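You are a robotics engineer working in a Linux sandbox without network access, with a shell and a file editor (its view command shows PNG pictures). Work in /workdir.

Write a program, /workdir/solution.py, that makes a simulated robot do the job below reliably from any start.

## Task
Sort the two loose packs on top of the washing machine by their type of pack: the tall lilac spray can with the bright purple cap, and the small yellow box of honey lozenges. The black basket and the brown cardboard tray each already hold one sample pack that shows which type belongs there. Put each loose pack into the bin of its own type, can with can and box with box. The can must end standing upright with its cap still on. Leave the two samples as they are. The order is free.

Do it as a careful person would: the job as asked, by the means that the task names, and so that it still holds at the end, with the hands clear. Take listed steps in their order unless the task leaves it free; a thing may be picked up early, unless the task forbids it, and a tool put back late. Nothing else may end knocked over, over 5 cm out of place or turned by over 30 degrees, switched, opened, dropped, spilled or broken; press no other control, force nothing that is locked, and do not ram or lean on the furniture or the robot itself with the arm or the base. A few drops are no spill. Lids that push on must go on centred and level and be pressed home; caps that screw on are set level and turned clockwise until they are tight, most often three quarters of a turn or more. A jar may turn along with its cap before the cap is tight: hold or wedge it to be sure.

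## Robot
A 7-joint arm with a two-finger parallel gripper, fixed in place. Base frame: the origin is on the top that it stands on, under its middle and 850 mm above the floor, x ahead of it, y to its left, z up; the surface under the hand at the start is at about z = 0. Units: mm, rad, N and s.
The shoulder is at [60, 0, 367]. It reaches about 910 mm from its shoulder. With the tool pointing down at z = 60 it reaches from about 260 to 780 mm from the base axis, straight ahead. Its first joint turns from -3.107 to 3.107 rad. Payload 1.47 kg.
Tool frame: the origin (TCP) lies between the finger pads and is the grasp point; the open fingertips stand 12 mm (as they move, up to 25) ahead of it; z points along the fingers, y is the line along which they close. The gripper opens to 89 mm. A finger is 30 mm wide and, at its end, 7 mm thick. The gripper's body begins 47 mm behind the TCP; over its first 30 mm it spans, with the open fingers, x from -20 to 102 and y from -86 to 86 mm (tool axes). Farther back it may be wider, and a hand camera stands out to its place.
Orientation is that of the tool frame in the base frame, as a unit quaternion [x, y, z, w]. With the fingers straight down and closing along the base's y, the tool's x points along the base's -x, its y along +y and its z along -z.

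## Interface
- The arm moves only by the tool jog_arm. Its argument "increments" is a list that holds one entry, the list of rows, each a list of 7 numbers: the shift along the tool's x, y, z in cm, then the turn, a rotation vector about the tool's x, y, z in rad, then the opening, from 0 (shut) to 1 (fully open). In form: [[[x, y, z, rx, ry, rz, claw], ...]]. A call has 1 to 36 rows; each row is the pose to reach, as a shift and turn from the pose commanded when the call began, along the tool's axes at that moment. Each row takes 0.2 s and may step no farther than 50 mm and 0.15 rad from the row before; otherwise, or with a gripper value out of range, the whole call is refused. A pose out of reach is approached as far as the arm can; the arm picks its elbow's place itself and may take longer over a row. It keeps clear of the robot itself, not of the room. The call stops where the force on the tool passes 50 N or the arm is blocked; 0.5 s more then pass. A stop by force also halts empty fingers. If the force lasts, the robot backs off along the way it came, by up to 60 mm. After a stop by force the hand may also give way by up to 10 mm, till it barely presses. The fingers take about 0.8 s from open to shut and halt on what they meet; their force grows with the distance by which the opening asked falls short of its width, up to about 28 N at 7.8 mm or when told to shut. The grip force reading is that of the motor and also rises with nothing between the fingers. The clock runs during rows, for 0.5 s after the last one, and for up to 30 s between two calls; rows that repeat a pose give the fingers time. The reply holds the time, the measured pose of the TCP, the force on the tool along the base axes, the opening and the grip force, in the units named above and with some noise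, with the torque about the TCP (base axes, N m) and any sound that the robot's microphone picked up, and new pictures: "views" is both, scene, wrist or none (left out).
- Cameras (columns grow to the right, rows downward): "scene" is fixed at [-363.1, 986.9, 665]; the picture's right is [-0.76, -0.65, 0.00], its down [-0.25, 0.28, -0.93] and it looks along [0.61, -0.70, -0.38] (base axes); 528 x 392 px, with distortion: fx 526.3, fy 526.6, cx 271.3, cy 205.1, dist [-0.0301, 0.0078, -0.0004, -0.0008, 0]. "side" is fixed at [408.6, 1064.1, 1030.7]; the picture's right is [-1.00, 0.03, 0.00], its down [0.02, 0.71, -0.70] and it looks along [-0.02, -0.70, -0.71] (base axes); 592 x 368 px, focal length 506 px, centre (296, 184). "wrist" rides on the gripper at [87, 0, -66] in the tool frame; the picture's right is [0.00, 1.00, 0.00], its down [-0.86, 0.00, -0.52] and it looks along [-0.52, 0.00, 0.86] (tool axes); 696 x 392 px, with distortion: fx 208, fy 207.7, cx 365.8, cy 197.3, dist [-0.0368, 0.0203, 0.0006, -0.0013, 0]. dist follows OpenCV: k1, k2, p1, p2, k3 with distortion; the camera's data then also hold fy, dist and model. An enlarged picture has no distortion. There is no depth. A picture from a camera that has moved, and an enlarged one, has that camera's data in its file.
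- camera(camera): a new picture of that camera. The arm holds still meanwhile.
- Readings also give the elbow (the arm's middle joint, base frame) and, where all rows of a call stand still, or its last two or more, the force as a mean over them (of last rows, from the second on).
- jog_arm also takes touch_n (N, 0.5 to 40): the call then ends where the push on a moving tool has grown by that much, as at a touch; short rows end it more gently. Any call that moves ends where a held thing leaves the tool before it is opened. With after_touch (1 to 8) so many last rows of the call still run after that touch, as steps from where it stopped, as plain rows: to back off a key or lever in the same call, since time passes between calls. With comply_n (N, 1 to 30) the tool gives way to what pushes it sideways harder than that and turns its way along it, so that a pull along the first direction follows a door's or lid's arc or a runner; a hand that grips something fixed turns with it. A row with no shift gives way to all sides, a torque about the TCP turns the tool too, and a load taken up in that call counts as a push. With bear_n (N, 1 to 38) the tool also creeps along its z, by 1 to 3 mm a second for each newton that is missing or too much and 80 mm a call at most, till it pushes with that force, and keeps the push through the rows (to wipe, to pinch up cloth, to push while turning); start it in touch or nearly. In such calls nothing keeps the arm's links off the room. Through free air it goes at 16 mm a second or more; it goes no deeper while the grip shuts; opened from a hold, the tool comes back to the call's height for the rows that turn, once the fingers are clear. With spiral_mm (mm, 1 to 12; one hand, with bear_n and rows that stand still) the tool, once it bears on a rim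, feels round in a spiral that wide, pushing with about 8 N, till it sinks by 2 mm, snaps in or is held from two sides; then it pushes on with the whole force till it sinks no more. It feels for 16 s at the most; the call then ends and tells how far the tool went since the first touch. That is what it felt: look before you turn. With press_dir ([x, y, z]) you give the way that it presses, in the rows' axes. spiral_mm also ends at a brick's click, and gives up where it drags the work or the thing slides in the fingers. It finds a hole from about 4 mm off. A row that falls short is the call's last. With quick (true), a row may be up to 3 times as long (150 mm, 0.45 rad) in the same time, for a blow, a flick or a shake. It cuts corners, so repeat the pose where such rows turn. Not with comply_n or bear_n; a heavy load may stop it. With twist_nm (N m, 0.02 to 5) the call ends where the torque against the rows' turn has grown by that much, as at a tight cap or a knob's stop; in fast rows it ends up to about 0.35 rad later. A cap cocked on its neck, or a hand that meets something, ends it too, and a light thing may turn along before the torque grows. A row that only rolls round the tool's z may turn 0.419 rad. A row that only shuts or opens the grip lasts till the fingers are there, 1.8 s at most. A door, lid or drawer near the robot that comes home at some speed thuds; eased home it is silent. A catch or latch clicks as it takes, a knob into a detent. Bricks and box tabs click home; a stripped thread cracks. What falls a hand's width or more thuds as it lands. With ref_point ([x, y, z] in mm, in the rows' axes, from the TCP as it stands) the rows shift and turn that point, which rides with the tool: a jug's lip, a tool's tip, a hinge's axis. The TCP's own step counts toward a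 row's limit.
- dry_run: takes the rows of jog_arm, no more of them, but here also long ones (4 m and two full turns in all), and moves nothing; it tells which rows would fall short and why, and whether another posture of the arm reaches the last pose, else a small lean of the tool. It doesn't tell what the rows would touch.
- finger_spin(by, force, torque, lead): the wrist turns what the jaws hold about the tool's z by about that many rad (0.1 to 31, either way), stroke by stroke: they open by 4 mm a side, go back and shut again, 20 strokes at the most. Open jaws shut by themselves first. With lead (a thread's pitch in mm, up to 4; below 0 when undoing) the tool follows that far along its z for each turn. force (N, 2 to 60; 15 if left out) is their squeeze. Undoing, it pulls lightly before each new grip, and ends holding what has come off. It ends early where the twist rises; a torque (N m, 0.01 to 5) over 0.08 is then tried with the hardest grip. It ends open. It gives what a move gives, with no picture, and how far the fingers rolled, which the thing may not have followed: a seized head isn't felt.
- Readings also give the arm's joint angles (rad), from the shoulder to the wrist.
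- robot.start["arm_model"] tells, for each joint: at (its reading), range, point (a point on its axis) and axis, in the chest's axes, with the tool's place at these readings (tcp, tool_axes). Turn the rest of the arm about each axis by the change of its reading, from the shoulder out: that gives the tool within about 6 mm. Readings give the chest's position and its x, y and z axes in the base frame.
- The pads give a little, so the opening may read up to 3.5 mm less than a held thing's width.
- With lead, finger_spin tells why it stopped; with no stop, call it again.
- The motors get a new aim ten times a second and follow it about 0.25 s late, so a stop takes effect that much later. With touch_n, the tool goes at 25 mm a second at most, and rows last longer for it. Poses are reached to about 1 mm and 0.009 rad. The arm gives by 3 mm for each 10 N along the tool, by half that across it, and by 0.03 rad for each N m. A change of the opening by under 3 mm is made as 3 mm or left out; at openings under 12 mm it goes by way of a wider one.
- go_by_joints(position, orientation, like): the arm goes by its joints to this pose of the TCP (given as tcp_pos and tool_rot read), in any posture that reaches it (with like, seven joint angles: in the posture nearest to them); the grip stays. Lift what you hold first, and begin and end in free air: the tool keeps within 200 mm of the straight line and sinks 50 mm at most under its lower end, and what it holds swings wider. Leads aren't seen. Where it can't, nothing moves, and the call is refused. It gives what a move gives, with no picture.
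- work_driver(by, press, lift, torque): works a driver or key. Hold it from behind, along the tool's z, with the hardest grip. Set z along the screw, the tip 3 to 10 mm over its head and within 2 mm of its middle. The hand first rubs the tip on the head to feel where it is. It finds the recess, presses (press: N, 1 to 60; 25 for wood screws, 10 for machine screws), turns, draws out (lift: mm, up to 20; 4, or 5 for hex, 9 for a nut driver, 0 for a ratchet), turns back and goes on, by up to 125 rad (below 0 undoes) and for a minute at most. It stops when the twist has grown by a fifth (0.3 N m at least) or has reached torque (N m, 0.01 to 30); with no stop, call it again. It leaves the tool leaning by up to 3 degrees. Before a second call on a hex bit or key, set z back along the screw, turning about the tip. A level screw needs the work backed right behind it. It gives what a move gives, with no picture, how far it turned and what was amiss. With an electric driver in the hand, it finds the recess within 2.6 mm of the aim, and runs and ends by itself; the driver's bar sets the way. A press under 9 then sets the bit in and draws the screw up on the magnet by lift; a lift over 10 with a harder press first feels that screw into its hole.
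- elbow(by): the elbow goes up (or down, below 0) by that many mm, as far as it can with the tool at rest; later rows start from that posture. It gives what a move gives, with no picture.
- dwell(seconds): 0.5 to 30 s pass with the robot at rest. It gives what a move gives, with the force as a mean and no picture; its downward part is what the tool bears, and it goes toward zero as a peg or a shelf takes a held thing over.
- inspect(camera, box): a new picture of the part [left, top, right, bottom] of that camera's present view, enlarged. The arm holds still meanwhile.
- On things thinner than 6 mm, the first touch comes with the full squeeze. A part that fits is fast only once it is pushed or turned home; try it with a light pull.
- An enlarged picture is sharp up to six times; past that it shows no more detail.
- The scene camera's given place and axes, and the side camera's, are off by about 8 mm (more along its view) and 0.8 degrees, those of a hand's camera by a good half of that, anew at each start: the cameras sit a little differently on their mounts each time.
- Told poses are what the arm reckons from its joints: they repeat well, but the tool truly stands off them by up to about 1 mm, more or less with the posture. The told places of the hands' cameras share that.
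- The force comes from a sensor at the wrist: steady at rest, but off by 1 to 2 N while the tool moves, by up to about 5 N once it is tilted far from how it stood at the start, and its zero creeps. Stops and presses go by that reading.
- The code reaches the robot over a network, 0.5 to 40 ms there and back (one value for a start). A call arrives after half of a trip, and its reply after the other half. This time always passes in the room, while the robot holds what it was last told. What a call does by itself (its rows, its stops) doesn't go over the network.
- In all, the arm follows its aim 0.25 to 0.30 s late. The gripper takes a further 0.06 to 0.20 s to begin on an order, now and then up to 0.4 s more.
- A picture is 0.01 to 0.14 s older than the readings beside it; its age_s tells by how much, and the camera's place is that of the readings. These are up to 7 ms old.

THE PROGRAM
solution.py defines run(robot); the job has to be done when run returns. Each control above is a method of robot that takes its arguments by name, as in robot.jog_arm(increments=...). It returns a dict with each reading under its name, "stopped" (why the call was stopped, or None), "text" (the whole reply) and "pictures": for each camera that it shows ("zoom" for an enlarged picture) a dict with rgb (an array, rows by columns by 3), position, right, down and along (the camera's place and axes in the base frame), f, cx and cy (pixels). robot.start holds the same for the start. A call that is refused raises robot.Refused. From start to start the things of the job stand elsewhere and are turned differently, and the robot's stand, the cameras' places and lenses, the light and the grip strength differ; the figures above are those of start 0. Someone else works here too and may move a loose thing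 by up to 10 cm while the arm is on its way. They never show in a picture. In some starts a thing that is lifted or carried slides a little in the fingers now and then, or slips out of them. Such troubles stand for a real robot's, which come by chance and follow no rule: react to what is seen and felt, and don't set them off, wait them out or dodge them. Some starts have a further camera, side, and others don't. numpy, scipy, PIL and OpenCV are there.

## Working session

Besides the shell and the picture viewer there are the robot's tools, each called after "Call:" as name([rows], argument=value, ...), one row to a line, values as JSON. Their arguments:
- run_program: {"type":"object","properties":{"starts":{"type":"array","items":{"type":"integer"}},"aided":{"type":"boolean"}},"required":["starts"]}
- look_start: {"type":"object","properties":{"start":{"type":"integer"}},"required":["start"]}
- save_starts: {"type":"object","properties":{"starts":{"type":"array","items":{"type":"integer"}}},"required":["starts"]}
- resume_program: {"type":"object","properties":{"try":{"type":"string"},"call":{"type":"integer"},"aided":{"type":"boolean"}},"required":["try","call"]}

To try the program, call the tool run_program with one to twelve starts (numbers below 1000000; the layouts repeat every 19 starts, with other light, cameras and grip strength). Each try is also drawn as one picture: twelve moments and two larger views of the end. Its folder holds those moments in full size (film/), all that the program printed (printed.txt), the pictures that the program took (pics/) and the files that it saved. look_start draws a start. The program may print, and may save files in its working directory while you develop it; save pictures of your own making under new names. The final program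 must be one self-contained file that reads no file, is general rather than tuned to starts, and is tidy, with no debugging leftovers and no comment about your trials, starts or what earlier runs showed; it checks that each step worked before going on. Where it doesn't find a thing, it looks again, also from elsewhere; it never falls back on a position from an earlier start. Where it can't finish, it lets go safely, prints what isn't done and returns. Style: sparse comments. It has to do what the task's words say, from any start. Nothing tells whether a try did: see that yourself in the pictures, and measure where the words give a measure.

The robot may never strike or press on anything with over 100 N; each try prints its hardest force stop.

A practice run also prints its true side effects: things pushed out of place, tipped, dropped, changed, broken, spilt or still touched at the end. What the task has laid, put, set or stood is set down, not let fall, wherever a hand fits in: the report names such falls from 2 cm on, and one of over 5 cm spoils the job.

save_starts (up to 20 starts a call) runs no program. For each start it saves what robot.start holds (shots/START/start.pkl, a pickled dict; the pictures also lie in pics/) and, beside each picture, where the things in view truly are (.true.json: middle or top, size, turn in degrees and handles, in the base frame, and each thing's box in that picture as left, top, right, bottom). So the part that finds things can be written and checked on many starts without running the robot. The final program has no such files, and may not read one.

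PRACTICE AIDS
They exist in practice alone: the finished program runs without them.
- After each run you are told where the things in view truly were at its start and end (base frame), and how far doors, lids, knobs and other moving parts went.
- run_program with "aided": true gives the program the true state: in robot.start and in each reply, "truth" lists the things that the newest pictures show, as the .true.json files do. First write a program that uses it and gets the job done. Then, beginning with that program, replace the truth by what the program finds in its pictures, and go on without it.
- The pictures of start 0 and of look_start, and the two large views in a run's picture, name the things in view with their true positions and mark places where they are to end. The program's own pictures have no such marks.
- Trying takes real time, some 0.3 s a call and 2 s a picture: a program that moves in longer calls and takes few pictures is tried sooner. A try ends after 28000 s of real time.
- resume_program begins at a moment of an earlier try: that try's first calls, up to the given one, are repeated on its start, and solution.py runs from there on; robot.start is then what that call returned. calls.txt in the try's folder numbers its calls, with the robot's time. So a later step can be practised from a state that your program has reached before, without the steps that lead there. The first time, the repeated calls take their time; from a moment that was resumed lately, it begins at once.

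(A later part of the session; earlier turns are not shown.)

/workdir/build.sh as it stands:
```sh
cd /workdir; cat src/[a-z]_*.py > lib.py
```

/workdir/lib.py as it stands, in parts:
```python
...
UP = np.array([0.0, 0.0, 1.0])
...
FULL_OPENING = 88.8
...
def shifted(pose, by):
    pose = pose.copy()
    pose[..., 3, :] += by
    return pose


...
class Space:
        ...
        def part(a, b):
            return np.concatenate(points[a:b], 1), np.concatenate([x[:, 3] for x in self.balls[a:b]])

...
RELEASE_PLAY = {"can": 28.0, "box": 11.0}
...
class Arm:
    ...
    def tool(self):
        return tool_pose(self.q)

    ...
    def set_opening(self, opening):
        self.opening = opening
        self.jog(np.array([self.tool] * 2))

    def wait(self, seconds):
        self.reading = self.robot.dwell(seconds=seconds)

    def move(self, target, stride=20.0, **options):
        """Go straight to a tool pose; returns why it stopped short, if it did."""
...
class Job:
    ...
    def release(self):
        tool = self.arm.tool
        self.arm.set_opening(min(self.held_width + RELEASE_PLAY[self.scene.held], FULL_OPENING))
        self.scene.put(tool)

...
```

View /workdir/m1.png

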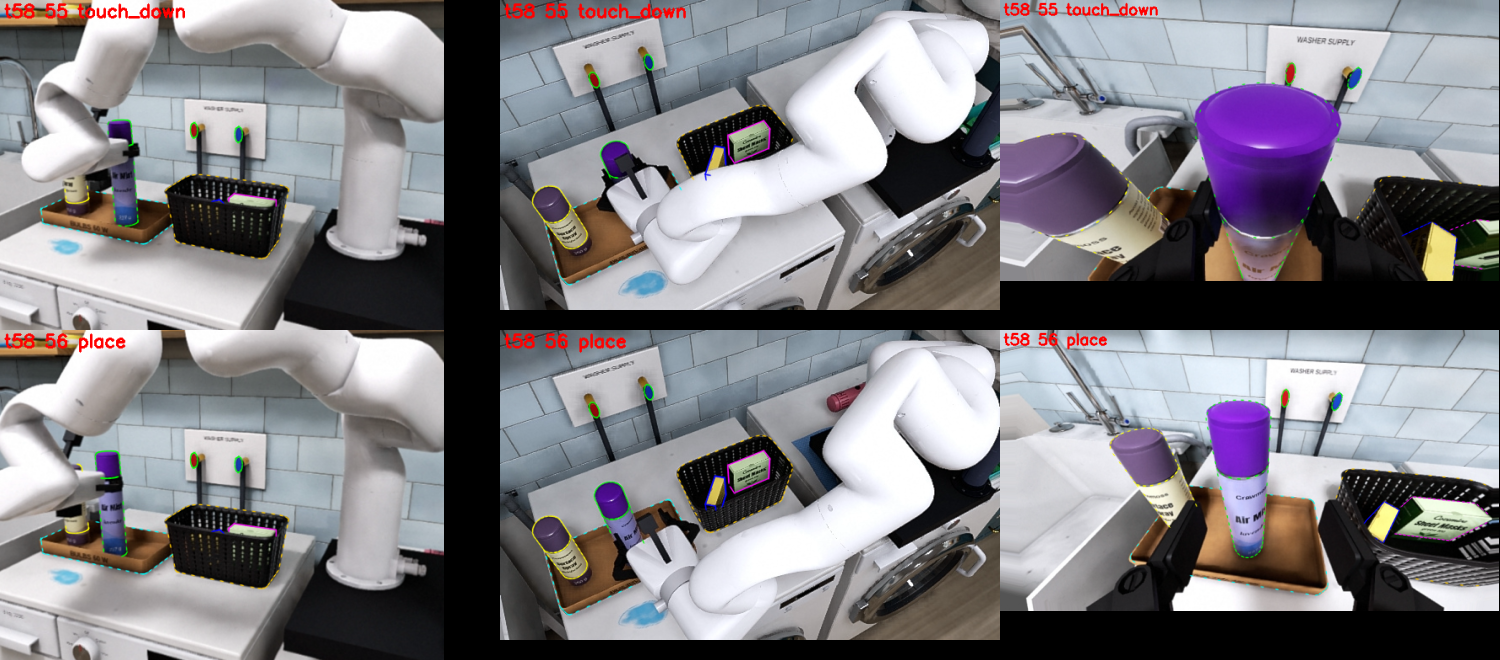

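```bash
cd /workdir; grep -h "'release'" runs/01[67]*/jogs.txt | cut -c1-110 | grep -E "w8[0-9]"; tail -16 runs/017_start58/calls.txt | tr '\n' ';'; cat > exp4.py <<'E'
def run(robot):
    import cv2
    a=Arm(robot);a.opening=45;ims=[]
    def p(t):
        print(t,a.reading['time'],a.tool[3].round(1),a.reading['force'],a.reading['moment'],a.width)
        ims.append(cv2.resize(robot.camera(camera='wrist')['pictures']['wrist']['rgb'][:,150:580,::-1],(300,270)))
        ims.append(cv2.resize(robot.inspect(camera='scene',box=[80,120,240,280])['pictures']['zoom']['rgb'][...,::-1],(300,270)))
    p('start');a.set_opening(82);p('open');a.wait(1);p('wait')
    for k in range(2):a.move(shifted(a.tool,-20*a.tool[2]),10);p('back')
    cv2.imwrite('/workdir/m1.png' if 0 else 'strip.png',np.vstack([np.hstack(ims[::2]),np.hstack(ims[1::2])]))
E
cat lib.py exp4.py > solution.py
```

```text
23 ['set_opening', 'release', 'set_down_here'] t254.4 n2 [ 225. -152.  241.] w82.0 f[0.0, 0.3, -0.3]  
32 ['set_opening', 'release', 'place'] t324.4 n2 [358. -85. 158.] w81.5 f[-0.2, 0.4, 0.2]  
16 ['set_opening', 'release', 'place'] t212.8 n2 [523. 387. 159.] w81.9 f[-1.0, -0.3, 0.3]  
24 ['set_opening', 'release', 'place'] t294.2 n2 [198. 311.  46.] w80.8 f[-0.2, -0.3, -0.6]  
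47 ['set_opening', 'release', 'place'] t522.5 n2 [260. 365.  46.] w81.3 f[-0.5, -0.1, -0.5]  
6 ['set_opening', 'release', 'set_down_here'] t104.2 n2 [377. 362. 234.] w81.9 f[-1.8, 0.5, 3.3]  
22 ['set_opening', 'release', 'place'] t259.0 n2 [521. 322. 174.] w81.9 f[-2.6, 1.1, 1.9]  
29 ['set_opening', 'release', 'place'] t236.8 n2 [314. -70. 159.] w81.6 f[0.1, 0.2, -0.3]  
20 ['set_opening', 'release', 'place'] t197.0 n2 [686. 204. 157.] w81.6 f[-0.2, -0.7, -0.5]  
34 ['set_opening', 'release', 'set_down_here'] t260.3 n2 [564.  75. 220.] w82.1 f[0.6, -0.2, -0.2]  
40 ['set_opening', 'release', 'set_down_here'] t296.7 n2 [560.  69. 200.] w82.1 f[0.5, 0.1, -0.5]  
46 ['set_opening', 'release', 'set_down_here'] t333.6 n2 [557.  71. 200.] w81.6 f[0.6, -0.1, -0.5]  
55 ['set_opening', 'release', 'place'] t396.2 n2 [617. -91. 184.] w82.3 f[0.3, -0.2, -1.7]  
18 ['set_opening', 'release', 'set_down_here'] t143.4 n2 [426. 348. 192.] w81.6 f[0.2, 1.1, -0.9]  
27 ['set_opening', 'release', 'place'] t209.4 n2 [690. 222. 157.] w81.6 f[0.4, 1.9, -0.9]  
14 ['set_opening', 'release', 'place'] t146.4 n2 [328. -52. 158.] w82.0 f[-0.5, 0.3, 1.0]  
23 ['set_opening', 'release', 'place'] t225.5 n2 [  17. -274.   48.] w80.8 f[0.3, 0.7, 1.2]  
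18 ['set_opening', 'release', 'place'] t146.8 n2 [509. 326. 180.] w82.4 f[1.8, -2.9, 2.1]  
23 ['set_opening', 'release', 'place'] t197.7 n2 [561. 307. 158.] w81.9 f[-1.0, -0.6, -0.6]  
260 385.6 s camera;261 388.8 s jog_arm;262 392.6 s jog_arm;263 392.6 s camera;264 392.6 s camera;265 392.6 s camera;266 396.2 s jog_arm;267 398.7 s jog_arm;268 398.7 s camera;269 398.7 s camera;270 398.7 s camera;271 405.1 s jog_arm;272 406.0 s go_by_joints;273 406.0 s camera;274 406.0 s camera;275 406.0 s camera;
```

Call:
resume_program(try="017_start58", call=265, aided=true)

```text
start 58: the program ran to its end; ended at 398 s after 14 calls; force stops 0; side effects: freshener lavender is still touched; picture: runs/018_start58/film.png
truly, at the start (base frame, mm): lozenge box middle [266.0, 70.0, 35.0], turned 179.0 degrees; black basket top [360.0, -111.0, 3.0], turned 180.0 degrees; air freshener can middle [550.0, 95.0, 106.0], turned -137.0 degrees; bulb tray top [660.0, -91.0, 3.0], turned 180.0 degrees; air freshener can cap middle [550.0, 95.0, 220.0], turned -137.0 degrees; toiletry basket middle [360.0, -111.0, 59.0], turned 180.0 degrees; face mask box middle [310.0, -136.0, 49.0], turned 180.0 degrees; disinfectant can cap middle [760.0, -91.0, 179.0], turned 180.0 degrees; bulb tray middle [660.0, -91.0, 18.0], turned 180.0 degrees; disinfectant can middle [760.0, -91.0, 87.0], turned 180.0 degrees; washer cold valve middle [450.0, -404.0, 170.0], turned to 90.0 degrees (shut 0.0, open 90.0); washer hot valve middle [590.0, -404.0, 170.0], turned to 90.0 degrees (shut 0.0, open 90.0)
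truly, at the end (base frame, mm): lozenge box middle [414.0, -111.0, 39.0], turned 49.0 degrees; air freshener can middle [632.0, -71.0, 111.0], turned -139.0 degrees; bulb tray top [660.0, -91.0, 3.0], turned 180.0 degrees; air freshener can cap middle [629.0, -71.0, 225.0], turned -139.0 degrees; disinfectant can cap middle [760.0, -91.0, 179.0], turned 180.0 degrees; disinfectant can middle [760.0, -91.0, 87.0], turned 180.0 degrees; bulb tray middle [660.0, -91.0, 18.0], turned 180.0 degrees; toiletry basket middle [360.0, -111.0, 59.0], turned 180.0 degrees; washing machine soap drawer middle [706.0, 83.0, -80.0], slid to 0.0 (shut 0.0, open 200.0); face mask box middle [310.0, -136.0, 49.0], turned 180.0 degrees; washer hot valve middle [590.0, -404.0, 170.0], turned to 90.0 degrees (shut 0.0, open 90.0); washing machine program dial middle [525.0, 174.0, -73.0], turned to 0.0 degrees (shut 0.0, open 315.0); washer cold valve middle [450.0, -404.0, 170.0], turned to 90.0 degrees (shut 0.0, open 90.0); washing machine power button middle [370.0, 166.0, -89.0], slid to -0.0 (shut 0.0, open 2.0)
truly, parts that move: washer cold valve turns from 0 (shut) to 90 (open) degrees: 90 at the start, 90 to 90 on the way, 90 at the end; washer hot valve turns from 0 (shut) to 90 (open) degrees: 90 at the start, 90 to 90 on the way, 90 at the end; washing machine power button slides from 0 (shut) to 2 (open) mm: -0 at the start, -0 to -0 on the way, -0 at the end; washing machine program dial turns from 0 (shut) to 315 (open) degrees: 0 at the start, 0 to 0 on the way, 0 at the end; washing machine start button slides from 0 (shut) to 2 (open) mm: -0 at the start, -0 to -0 on the way, -0 at the end; washing machine soap drawer slides from 0 (shut) to 200 (open) mm: 0 at the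 start, 0 to 0 on the way, 0 at the end; tumble dryer water tank slides from 0 (shut) to 200 (open) mm: 0 at the start, 0 to 0 on the way, 0 at the end; tumble dryer program dial turns from 0 (shut) to 315 (open) degrees: 0 at the start, 0 to 0 on the way, 0 at the end
start 392.6 [616.5 -91.5 183.4] [0.6, -0.2, -3.3] [-0.11, -0.05, -0.01] 54.0
open 393.9 [617.1 -91.9 183.1] [0.4, -0.1, -2.6] [-0.16, 0.06, -0.03] 82.3
wait 395.4 [617.1 -91.9 183.1] [0.3, -0.2, -2.6] [-0.16, 0.05, 0.0] 82.3
back 396.4 [614.3 -72.7 187.9] [0.7, -0.2, -0.6] [-0.14, -0.04, 0.02] 82.3
back 397.6 [612.3 -52.6 190.2] [0.2, -0.3, -0.7] [-0.13, -0.05, 0.1] 82.3
```

```bash
cd /workdir; ls runs/018_start58
```

```text
calls.txt
film
film.png
pics
printed.txt
solution.py
strip.png
```

View /workdir/runs/018_start58/strip.png

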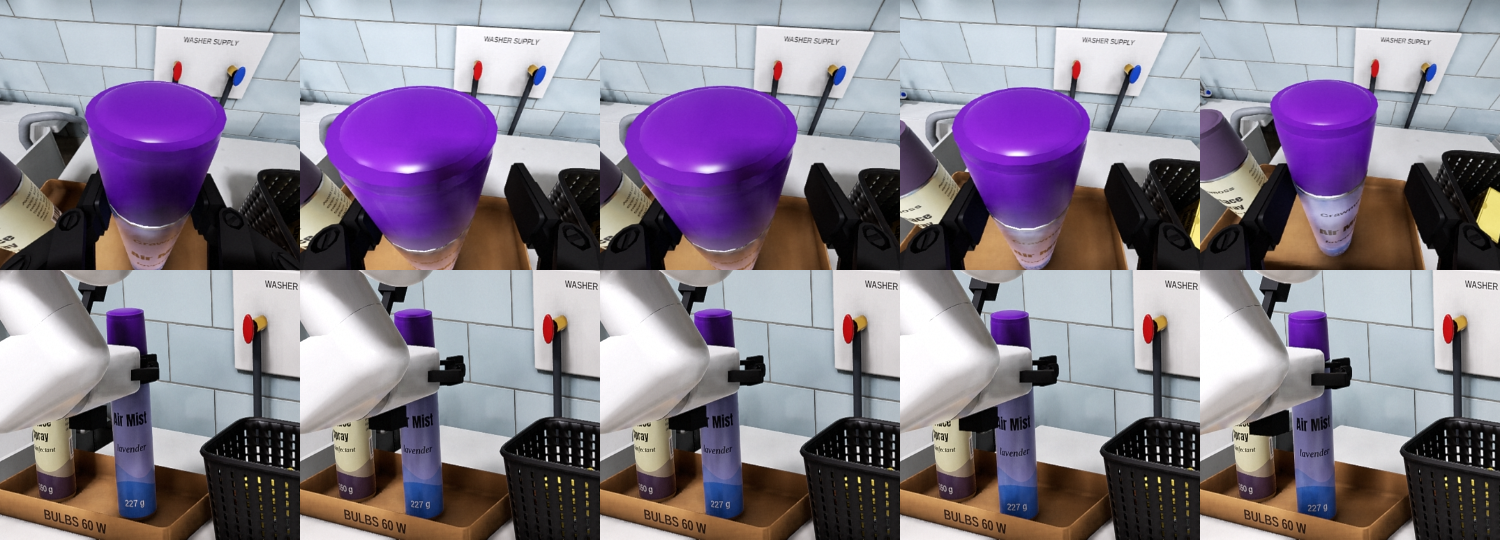

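```bash
cd /workdir; python - <<'E'
def sub(p,*pairs):
    s=open(p).read()
    for a,b in pairs:
        assert s.count(a)==1,(p,a,s.count(a));s=s.replace(a,b)
    open(p,'w').write(s)
sub('src/e_job.py',
("""        tool = self.arm.tool
        self.arm.set_opening(min(self.held_width + RELEASE_PLAY[self.scene.held], FULL_OPENING))
""","""        pack, tool = self.scene.held, self.arm.tool
        if pack == "can":
            # Its rim can rest on the pads' edges, so they are eased and lowered before they part.
            self.arm.set_opening(self.held_width + 3)
            self.arm.move(shifted(tool, -5 * UP), 2)
        self.arm.set_opening(min(self.held_width + RELEASE_PLAY[pack], FULL_OPENING))
"""))
sub('exp4.py',("p('start');a.set_opening(82);p('open');a.wait(1);p('wait')\n    for k in range(2):a.move(shifted(a.tool,-20*a.tool[2]),10);p('back')",
"p('start');T=a.tool;a.set_opening(57);p('ease');a.move(shifted(T,-5*UP),2);p('low');a.set_opening(82);p('open');a.move(shifted(a.tool,-92*a.tool[2]),10);p('back')"))
E
bash build.sh; cat lib.py exp4.py > solution.py
```

```text
(no output)
```

Call:
resume_program(try="017_start58", call=265, aided=true)

```text
start 58: the program ran to its end; ended at 399 s after 14 calls; force stops 0; side effects: none; picture: runs/019_start58/film.png
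truly, at the start (base frame, mm): lozenge box middle [266.0, 70.0, 35.0], turned 179.0 degrees; black basket top [360.0, -111.0, 3.0], turned 180.0 degrees; air freshener can middle [550.0, 95.0, 106.0], turned -137.0 degrees; bulb tray top [660.0, -91.0, 3.0], turned 180.0 degrees; air freshener can cap middle [550.0, 95.0, 220.0], turned -137.0 degrees; toiletry basket middle [360.0, -111.0, 59.0], turned 180.0 degrees; face mask box middle [310.0, -136.0, 49.0], turned 180.0 degrees; disinfectant can cap middle [760.0, -91.0, 179.0], turned 180.0 degrees; bulb tray middle [660.0, -91.0, 18.0], turned 180.0 degrees; disinfectant can middle [760.0, -91.0, 87.0], turned 180.0 degrees; washer cold valve middle [450.0, -404.0, 170.0], turned to 90.0 degrees (shut 0.0, open 90.0); washer hot valve middle [590.0, -404.0, 170.0], turned to 90.0 degrees (shut 0.0, open 90.0)
truly, at the end (base frame, mm): lozenge box middle [414.0, -111.0, 39.0], turned 49.0 degrees; black basket top [360.0, -111.0, 3.0], turned 180.0 degrees; air freshener can middle [621.0, -88.0, 110.0], turned -160.0 degrees; bulb tray top [660.0, -91.0, 3.0], turned 180.0 degrees; air freshener can cap middle [621.0, -88.0, 224.0], turned -160.0 degrees; disinfectant can cap middle [760.0, -91.0, 179.0], turned 180.0 degrees; disinfectant can middle [760.0, -91.0, 87.0], turned 180.0 degrees; bulb tray middle [660.0, -91.0, 18.0], turned 180.0 degrees; washing machine soap drawer middle [706.0, 83.0, -80.0], slid to 0.0 (shut 0.0, open 200.0); toiletry basket middle [360.0, -111.0, 59.0], turned 180.0 degrees; washing machine program dial middle [525.0, 174.0, -73.0], turned to 0.0 degrees (shut 0.0, open 315.0); face mask box middle [310.0, -136.0, 49.0], turned 180.0 degrees; washer hot valve middle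 [590.0, -404.0, 170.0], turned to 90.0 degrees (shut 0.0, open 90.0); washing machine power button middle [370.0, 166.0, -89.0], slid to -0.0 (shut 0.0, open 2.0); washer cold valve middle [450.0, -404.0, 170.0], turned to 90.0 degrees (shut 0.0, open 90.0)
truly, parts that move: washer cold valve turns from 0 (shut) to 90 (open) degrees: 90 at the start, 90 to 90 on the way, 90 at the end; washer hot valve turns from 0 (shut) to 90 (open) degrees: 90 at the start, 90 to 90 on the way, 90 at the end; washing machine soap drawer slides from 0 (shut) to 200 (open) mm: 0 at the start, 0 to 0 on the way, 0 at the end; washing machine program dial turns from 0 (shut) to 315 (open) degrees: 0 at the start, 0 to 0 on the way, 0 at the end; washing machine power button slides from 0 (shut) to 2 (open) mm: -0 at the start, -0 to -0 on the way, -0 at the end
start 392.6 [616.5 -91.5 183.4] [0.6, -0.2, -3.3] [-0.11, -0.05, -0.01] 54.0
ease 394.0 [616.6 -92.2 184. ] [0.3, 0.3, -0.7] [-0.13, -0.01, 0.05] 57.6
low 395.2 [617.  -91.1 177.9] [0.8, -0.1, -0.3] [-0.14, -0.06, 0.04] 57.6
open 396.5 [617.  -91.1 177.9] [0.0, 0.1, -0.3] [-0.1, -0.03, 0.04] 82.3
back 399.2 [605.8  -1.4 193.9] [0.2, 0.0, -0.4] [-0.11, -0.03, 0.02] 82.3
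```

```bash
cd /workdir; ls; cat build.sh mk.sh; wc -l src/*.py lib.py; cat src/a_arm.py
```

```text
a_arm.old
aided.py
an1.py
an2.py
an3.py
b_world.old
build.sh
carve.pkl
carve.py
carve2.py
carve3.py
col.py
d1.py
d10.py
d11.py
d12.py
d2.py
d3.py
d4.py
d5.py
d6.py
d7.py
d8.py
d9.py
data.py
dev.py
exp1.py
exp2.py
exp3.py
exp4.py
gb.py
h1.py
h2.py
h3.py
iktest.py
kin.py
lay.py
lib.py
lib_before.txt
lt.py
lv.py
m1.png
m2.png
m3.png
m4.png
m5.png
mc.py
mk.sh
mkaided.py
mont.py
ov1.py
ov2.py
ov3.py
p1.txt
p2.txt
pdiag.py
pdiag_names.py
pics
pt2.py
ptest.py
rp.py
runs
shots
shp.py
shp2.py
shp3.py
solution.py
sph.py
sq.py
sq2.txt
src
src.bak1
src.bak2
st.py
start0
summ.py
summ2.py
tr.sh
tracing.txt
tw.py
ul.py
v10.py
v11.py
v7.py
v8.py
v9.py
vis.py
vox.pkl
cd /workdir; cat src/[a-z]_*.py > lib.py
cd /workdir; bash build.sh; (cat lib.py; sed "s/__NOSIDE__/${1:-0}/;s/__DROP__/${2:-0}/" tracing.txt) > solution.py; python -c "import solution"
   375 src/a_arm.py
   400 src/b_world.py
   454 src/c_sight.py
   111 src/d_motion.py
   338 src/e_job.py
  1678 lib.py
  3356 total
"""Sort the loose spray can and lozenge box into the bins that hold their samples.

Lengths are in mm. A pose is a 4 x 3 array whose rows are its x, y, z axes and its origin.
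"""
import itertools
from contextlib import suppress
from dataclasses import dataclass, field

import cv2
import numpy as np
from scipy.spatial import ConvexHull
from scipy.spatial.transform import Rotation

# ---------------------------------------------------------------- poses and kinematics

UP = np.array([0.0, 0.0, 1.0])
JOINT_OFFSETS = [(60, 367), (0, 0), (0, 293), (52.5, 0), (-77.5, 342.5), (0, 0), (-76, 97)]
FLANGE_TO_TCP = 149.8
JOINT_LOW = np.array([-3.054, -2.024, -3.054, -0.052, -3.054, -1.658, -3.054])
JOINT_HIGH = np.array([3.054, 2.059, 3.054, 3.159, 3.054, 3.106, 3.054])
FULL_OPENING = 88.8


def unit(v):
    return v / np.maximum(np.linalg.norm(v, axis=-1, keepdims=True), 1e-9)


def wrap(angle, period=2 * np.pi):
    return (angle + period / 2) % period - period / 2


def heading(angle):
    return np.stack([np.cos(angle), np.sin(angle), np.zeros_like(angle)], -1)


def yaw_of(pose):
    return np.arctan2(pose[..., 0, 1], pose[..., 0, 0])


def make_pose(x, z, origin):
    x, z, origin = np.broadcast_arrays(x, z, origin)
    return np.stack([x, np.cross(z, x), z, origin], -2).astype(float)


def level_pose(x, y, yaw, z=0.0):
    return make_pose(heading(np.asarray(yaw, float)), UP, np.stack(np.broadcast_arrays(x, y, z), -1))


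def to_world(points, pose):
    return points @ pose[..., :3, :] + pose[..., 3:, :]


def to_local(points, pose):
    return (points - pose[..., 3:, :]) @ np.swapaxes(pose[..., :3, :], -1, -2)


def compose(inner, outer):
    pose = inner @ outer[..., :3, :]
    pose[..., 3, :] += outer[..., 3, :]
    return pose


def invert(pose):
    axes = np.swapaxes(pose[..., :3, :], -1, -2)
    return np.concatenate([axes, -pose[..., 3:, :] @ axes], -2)


def shifted(pose, by):
    pose = pose.copy()
    pose[..., 3, :] += by
    return pose


def turn_between(a, b):
    return Rotation.from_matrix(np.swapaxes(b[..., :3, :], -1, -2) @ a[..., :3, :]).as_rotvec()


def moved(pose, shift, turn):
    axes = pose[..., :3, :] @ np.swapaxes(Rotation.from_rotvec(turn).as_matrix(), -1, -2)
    return np.concatenate([axes, (pose[..., 3, :] + shift)[..., None, :]], -2)


def link_poses(q):
    """Poses of the seven links for each row of joint angles; the last one is the tool's."""
    poses = np.empty((len(q), 7, 4, 3))
    cos, sin = np.cos(q), np.sin(q)
    x, y, z = np.eye(3)
    origin = np.zeros(3)
    for j, (dx, dz) in enumerate(JOINT_OFFSETS):
        origin = origin + dx * x + dz * z
        c, s = cos[:, j, None], sin[:, j, None]
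        if j % 2:
            x, z = c * x - s * z, s * x + c * z
        else:
            x, y = c * x + s * y, c * y - s * x
        for row, value in enumerate((x, y, z, origin)):
            poses[:, j, row] = value
    poses[:, 6, :2] *= -1
    poses[:, 6, 3] += FLANGE_TO_TCP * z
    return poses


def jacobian(links):
    axes = links[:, range(7), [2, 1, 2, 1, 2, 1, 2]]
    levers = (links[:, 6:, 3] - links[:, :, 3]) / 300
    return np.concatenate([np.cross(axes, levers), axes], -1)


def tool_pose(q):
    return link_poses(np.reshape(q, (-1, 7)))[:, 6].reshape(*np.shape(q)[:-1], 4, 3)


def joint_step(q, target, damping=1e-5):
    """The smallest joint motion towards a tool pose, which is how the arm follows rows, and the miss."""
    links = link_poses(q)
    tool, jac = links[:, 6], jacobian(links)
    turn = 0.5 * np.cross(tool[:, :3], target[..., :3, :]).sum(1)
    error = np.concatenate([(target[..., 3, :] - tool[:, 3]) / 300, turn], -1)
    gram = np.swapaxes(jac, 1, 2) @ jac + damping * np.eye(6)
    miss = np.abs(error).max(1) + ((tool[:, :3] * target[..., :3, :]).sum((1, 2)) < 1)
    return (jac @ np.linalg.solve(gram, error[..., None]))[..., 0], miss


def swivel_direction(q):
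    """The joint motion that leaves the tool at rest."""
    jac = jacobian(link_poses(q))
    return unit(np.stack([(-1) ** j * np.linalg.det(np.delete(jac, j, 1)) for j in range(7)], -1))


# ---------------------------------------------------------------- shapes for clearance


def chain(radius, *points, gap=None):
    balls = [(*points[0], radius)]
        count = int(np.ceil(np.linalg.norm(np.subtract(b, a)) / (gap or 1.1 * radius)))
        balls += [(*p, radius) for p in np.linspace(a, b, count + 1)[1:]]
    return balls


ARM_BALLS = [np.array(balls, float) for balls in (
    chain(50, (0, 0, 0)),
    chain(49, (0, 70, 0), (0, 70, 105), (0, 40, 135), (0, 0, 160)),
    chain(47, (0, 0, -90), (2, 12, -45), (12, 30, -22), (52, 34, 0), (52, 0, 0)),
    chain(46, (3, -69, -3), (-80, -67, 80), (-78, 10, 85), (-78, 0, 165)),
    chain(40, (0, -5, -135), (0, -45, -85), (0, -52, 0)),
    chain(45, (0, 8, 1), (-79, 0, 1), (-76, 0, 40)))]


def finger_reach(opening):
    return np.interp(opening, (24, 53, 89), (25, 22, 12))


def hand_balls(opening):
    tip = finger_reach(opening)
    knuckle = np.interp(opening, (0, 24, 53, 89), (53, 64, 76, 86))
    knuckle_z = np.interp(opening, (24, 53, 89), (-45, -53, -68))
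    balls = [(0, 0, -165, 42), (0, -48, -165, 15), (-42, 0, -96, 27), (92, 0, -76, 22), (58, 0, -103, 13)]
    for side in (-1, 1):
        pad = side * (opening / 2 + 5)
        balls += [(0, 16 * side, -122, 39), (0, 27 * side, -88, 33), (0, 37 * side, -64, 21),
                  (0, 12 * side, -64, 21), (0, side * (knuckle - 8), knuckle_z, 10),
                  (0, side * (knuckle + opening / 2) / 2, (knuckle_z + tip - 38) / 2, 13),
                  (0, pad + 5 * side, tip - 38, 14), (0, pad, tip - 20, 13),
                  (-9, pad, tip - 6, 7.5), (9, pad, tip - 6, 7.5)]
    return np.array(balls, float)


def solid(pose, half, z_range, corner=0.0, taper=0.0, wall=0.0, margin=0.0):
    """An upright prism with rounded corners; hollow if it has a wall thickness."""
    return (*pose[3, :2], *pose[0, :2], half[0] - corner, half[1] - corner, corner,
            *z_range, taper, wall / 2, margin)


def solid_gaps(points, radii, solids):
    """Smallest gap between each set of balls and each solid."""
    x, y, z = np.ascontiguousarray(np.moveaxis(points, -1, 0), np.float32)
    radii = np.asarray(radii, np.float32)
    gaps = np.empty((len(points), len(solids)), np.float32)
    for k, values in enumerate(solids):
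        cx, cy, cos, sin, hx, hy, corner, low, high, taper, wall, margin = map(float, values)
        u = np.abs((x - cx) * cos + (y - cy) * sin) - hx
        v = np.abs((y - cy) * cos - (x - cx) * sin) - hy
        side = box_distance(u, v) - corner
        if taper:
            side += taper * np.maximum(high - z, 0)
        if wall:
            side = np.abs(side + wall) - wall
        gaps[:, k] = (box_distance(side, np.maximum(z - high, low - z)) - radii).min(1) - margin
    return gaps


def box_distance(u, v):
    a, b = np.maximum(u, 0), np.maximum(v, 0)
    return np.sqrt(a * a + b * b) + np.minimum(np.maximum(u, v), 0)


def ball_gaps(a, radii_a, b, radii_b):
    square = (a * a).sum(-1)[:, :, None] + (b * b).sum(-1)[:, None] - 2 * a @ np.swapaxes(b, 1, 2)
    return (np.sqrt(np.maximum(square, 0)) - radii_a[:, None] - radii_b).min((1, 2))


PLATE = solid(level_pose(0, 32, 0), (141, 170), (0, 100))
MAST = solid(level_pose(-105, 160, 0), (33, 33), (0, 2000), 33)
COLUMN = solid(level_pose(60, 0, 0), (52, 52), (0, 370), 52)
TABLE = solid(level_pose(0, 0, 0), (3000, 3000), (-1000, 0))

# ---------------------------------------------------------------- motion planning

COMFORT = 25.0
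SOFT_LOW = JOINT_LOW + [0.12, 0.12, 0.12, 0.5, 0.12, 0.12, 0.06]
SOFT_HIGH = JOINT_HIGH - [0.12, 0.12, 0.12, 0.08, 0.12, 0.12, 0.06]
MM_PER_RAD_TO_LIMIT = np.array([100, 100, 100, 100, 100, 100, 150])
JOINT_WEIGHT = np.array([1.2, 1.2, 1.0, 1.0, 0.7, 0.7, 0.45])
NO_GRIP = level_pose(0, 0, 0)


class NoWay(Exception):
    def __str__(self):
        return "no clear motion was found"


@dataclass
class Space:
    """What the arm, with its present opening and load, has to keep clear of."""
    solids: list
    opening: float
    load: np.ndarray = None
    keep_level: bool = False
    arm_solids: list = field(default_factory=list)
    load_solids: list = field(default_factory=list)

    def __post_init__(self):
        self.balls = ARM_BALLS + [hand_balls(self.opening)]

    def hand_gaps(self, tool):
        hand = self.balls[6]
        return solid_gaps(to_world(hand[:, :3], tool), hand[:, 3], self.solids + [PLATE, COLUMN, TABLE])

    def gaps(self, q, grip=NO_GRIP):
        """Clearances in mm for joint angles of any shape; grips go with its first axis."""
        flat = q.reshape(-1, 7)
        links = link_poses(flat)
        points = [to_world(balls[:, :3], links[:, j]) for j, balls in enumerate(self.balls)]

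        def part(a, b):
            return np.concatenate(points[a:b], 1), np.concatenate([x[:, 3] for x in self.balls[a:b]])

        gaps = [solid_gaps(*part(1, 6), self.solids + self.arm_solids + [TABLE]) - 6,
                solid_gaps(*part(6, 7), self.solids + [TABLE]),
                solid_gaps(*part(1, 7), [MAST]) - 12,
                solid_gaps(*part(3, 7), [PLATE, COLUMN]) - 5,
                ball_gaps(*part(0, 2), *part(4, 7)) - 8,
                ball_gaps(*part(2, 4), *part(6, 7)) - 8,
                ball_gaps(*part(4, 5), points[6][:, 2:], self.balls[6][2:, 3]) - 5,
                np.minimum(flat - SOFT_LOW, SOFT_HIGH - flat) * MM_PER_RAD_TO_LIMIT]
        if self.load is not None:
            load = to_world(self.load[:, :3], compose(spread(grip, len(flat)), links[:, 6])), self.load[:, 3]
            gaps += [solid_gaps(*load, self.solids + self.load_solids + [PLATE, COLUMN, MAST]),
                     ball_gaps(*part(0, 5), *load) - 10]
        return np.column_stack(gaps).reshape(*q.shape[:-1], -1)

    def rate(self, paths, grips=NO_GRIP, leaving=False):
        """Cost of joint paths by how tight they are; when leaving, a gap may begin below zero."""
        gaps = self.gaps(paths, grips)
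        floor = np.minimum(gaps[:, :1] - 1.5, 0) if leaving else 0
        tight = tightness(gaps)
        travel = 300 * np.linalg.norm(np.diff(paths, axis=1) * JOINT_WEIGHT, axis=-1)
        risk = 3 * (tight[:, 1:] * travel).sum(1) + 600 * tight.max(1)
        return np.where((gaps > floor).all((1, 2)), risk + travel.sum(1), np.inf)


def spread(grips, count):
    grips = grips.reshape(-1, 4, 3)
    return grips.repeat(count // len(grips), 0)


def tightness(gaps):
    return (np.maximum(1 - gaps / COMFORT, 0) ** 2 + 2 * np.maximum(1 - gaps / 10, 0) ** 2).sum(-1)


def joint_distance(a, b):
    return 300 * np.linalg.norm((a - b) * JOINT_WEIGHT, axis=-1)


def solve_postures(targets, near, rng):
    """One posture for each tool pose, from random guesses about the given one, and which are valid."""
    q = near + rng.normal(size=(len(targets), 7)) * rng.choice([0.3, 0.8, 1.6], (len(targets), 1))
    for damping in np.geomspace(0.05, 1e-4, 16):
        q[:, ::2] = wrap(q[:, ::2])
        q[:, 1::2] = np.clip(q, SOFT_LOW + 0.1, SOFT_HIGH - 0.1)[:, 1::2]
        step, miss = joint_step(q, targets, damping)
        q += step / np.maximum(np.abs(step).max(1, keepdims=True) / 0.7, 1)
    return q, (miss < 0.004) & (q > SOFT_LOW).all(1) & (q < SOFT_HIGH).all(1)


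def track(q, poses):
    """Joint paths that the arm takes through rows of tool poses, and how far it can follow them."""
    path, sound = [q], [np.ones(len(q), bool)]
    for target in np.swapaxes(poses, 0, 1):
        for _ in range(2):
            step, miss = joint_step(q, target)
            q = q + np.clip(step, -0.5, 0.5)
        sound.append(sound[-1] & (miss < 0.02) & (np.abs(q - path[-1]).max(1) < 0.3))
        path.append(q)
    return np.stack(path, 1), np.stack(sound, 1)


def straight_poses(start, end, steps):
    shift, turn = end[..., 3, :] - start[..., 3, :], turn_between(start, end)
    return np.stack([moved(start, shift * k / steps, turn * k / steps) for k in range(1, steps + 1)], -3)


def slide(space, q, targets, grips=NO_GRIP, steps=7, leaving=False):
    """Where straight moves of the tool end, and their cost."""
    paths, sound = track(q, straight_poses(tool_pose(q), targets, steps))
    return paths[:, -1], np.where(sound[:, -1], space.rate(paths, grips, leaving), np.inf)


def connect(space, starts, goals, grips, rng, knots=14, rounds=16):
    """Bend joint paths away from everything near; returns them finely divided, with their costs."""
    n, inner = len(goals), np.arange(knots)
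    starts = np.broadcast_to(starts, goals.shape)
    share = np.linspace(0, 1, knots + 2)[:, None]
    bulge = rng.normal(size=(n, 1, 7)) * rng.choice([0.0, 0.25, 0.5], (n, 1, 1))
    paths = starts[:, None] + share * (goals - starts)[:, None] + np.sin(np.pi * share) * bulge
    ends = tool_pose(paths[:, [0, -1]])[:, :, 3]
    line = (ends[:, :1] + share[1:-1] * (ends[:, 1:] - ends[:, :1]))[:, :, None]

    def lean(tool):
        held = compose(spread(grips, tool.size // 12), tool.reshape(-1, 4, 3))
        return held[:, 2, :2].reshape(*tool.shape[:-2], 2) * space.keep_level

    for limit in np.geomspace(0.35, 0.04, rounds):
        probes = paths[:, 1:-1, None] + 0.01 * np.eye(8, 7, -1)
        tool = tool_pose(probes)
        gaps = space.gaps(probes, grips)
        active = gaps[:, :, :1] < 40
        strain = np.concatenate([active * (40 - gaps) / 28, 2.5 * lean(tool),
                                 (tool[..., 3, :] - line) / (700 if space.load is None else 300)], -1)
        slope = (strain[:, :, 1:] - strain[:, :, :1]) / 0.01
        swivel = swivel_direction(((paths[:, 1:] + paths[:, :-1]) / 2).reshape(-1, 7)).reshape(n, -1, 7, 1)
        metric = (knots + 1) * (np.diag(JOINT_WEIGHT ** 2) + 3 * swivel * np.swapaxes(swivel, 2, 3))
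        pull = (metric @ np.diff(paths, axis=1)[..., None])[..., 0]
        gradient = (slope @ strain[:, :, 0, :, None])[..., 0] + pull[:, :-1] - pull[:, 1:]
        hessian = np.zeros((n, knots, knots, 7, 7))
        hessian[:, inner, inner] = (slope @ np.swapaxes(slope, 2, 3) + metric[:, 1:] + metric[:, :-1]
                                    + 0.4 / limit * np.eye(7))
        hessian[:, inner[1:], inner[:-1]] = hessian[:, inner[:-1], inner[1:]] = -metric[:, 1:-1]
        hessian = np.swapaxes(hessian, 2, 3).reshape(n, 7 * knots, 7 * knots)
        step = np.linalg.solve(hessian, gradient.reshape(n, -1, 1))
        step /= np.maximum(np.abs(step).max(1, keepdims=True) / limit, 1)
        paths[:, 1:-1] -= step.reshape(n, knots, 7)

    paths = divide(paths, 5)
    level = np.linalg.norm(lean(tool_pose(paths)), axis=-1).max(1) < 0.4
    return paths, np.where(level, space.rate(paths, grips, leaving=True), np.inf)


def divide(paths, parts):
    share = np.arange(parts)[:, None] / parts
    fine = paths[:, :-1, None] + share * np.diff(paths, axis=1)[:, :, None]
    return np.concatenate([fine.reshape(len(paths), -1, 7), paths[:, -1:]], 1)


def shortlist(cost, postures, count, repeat_cost=250):
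    """The cheapest entries, passing over those whose postures are much like an earlier one's."""
    cost, chosen = cost.copy(), []
    while len(chosen) < count and np.isfinite(cost).any():
        chosen.append(np.argmin(cost))
        cost += repeat_cost * (np.abs(postures - postures[chosen[-1]]).max(1) < 0.7)
        cost[chosen[-1]] = np.inf
    if not chosen:
        raise NoWay
    return np.array(chosen)
```

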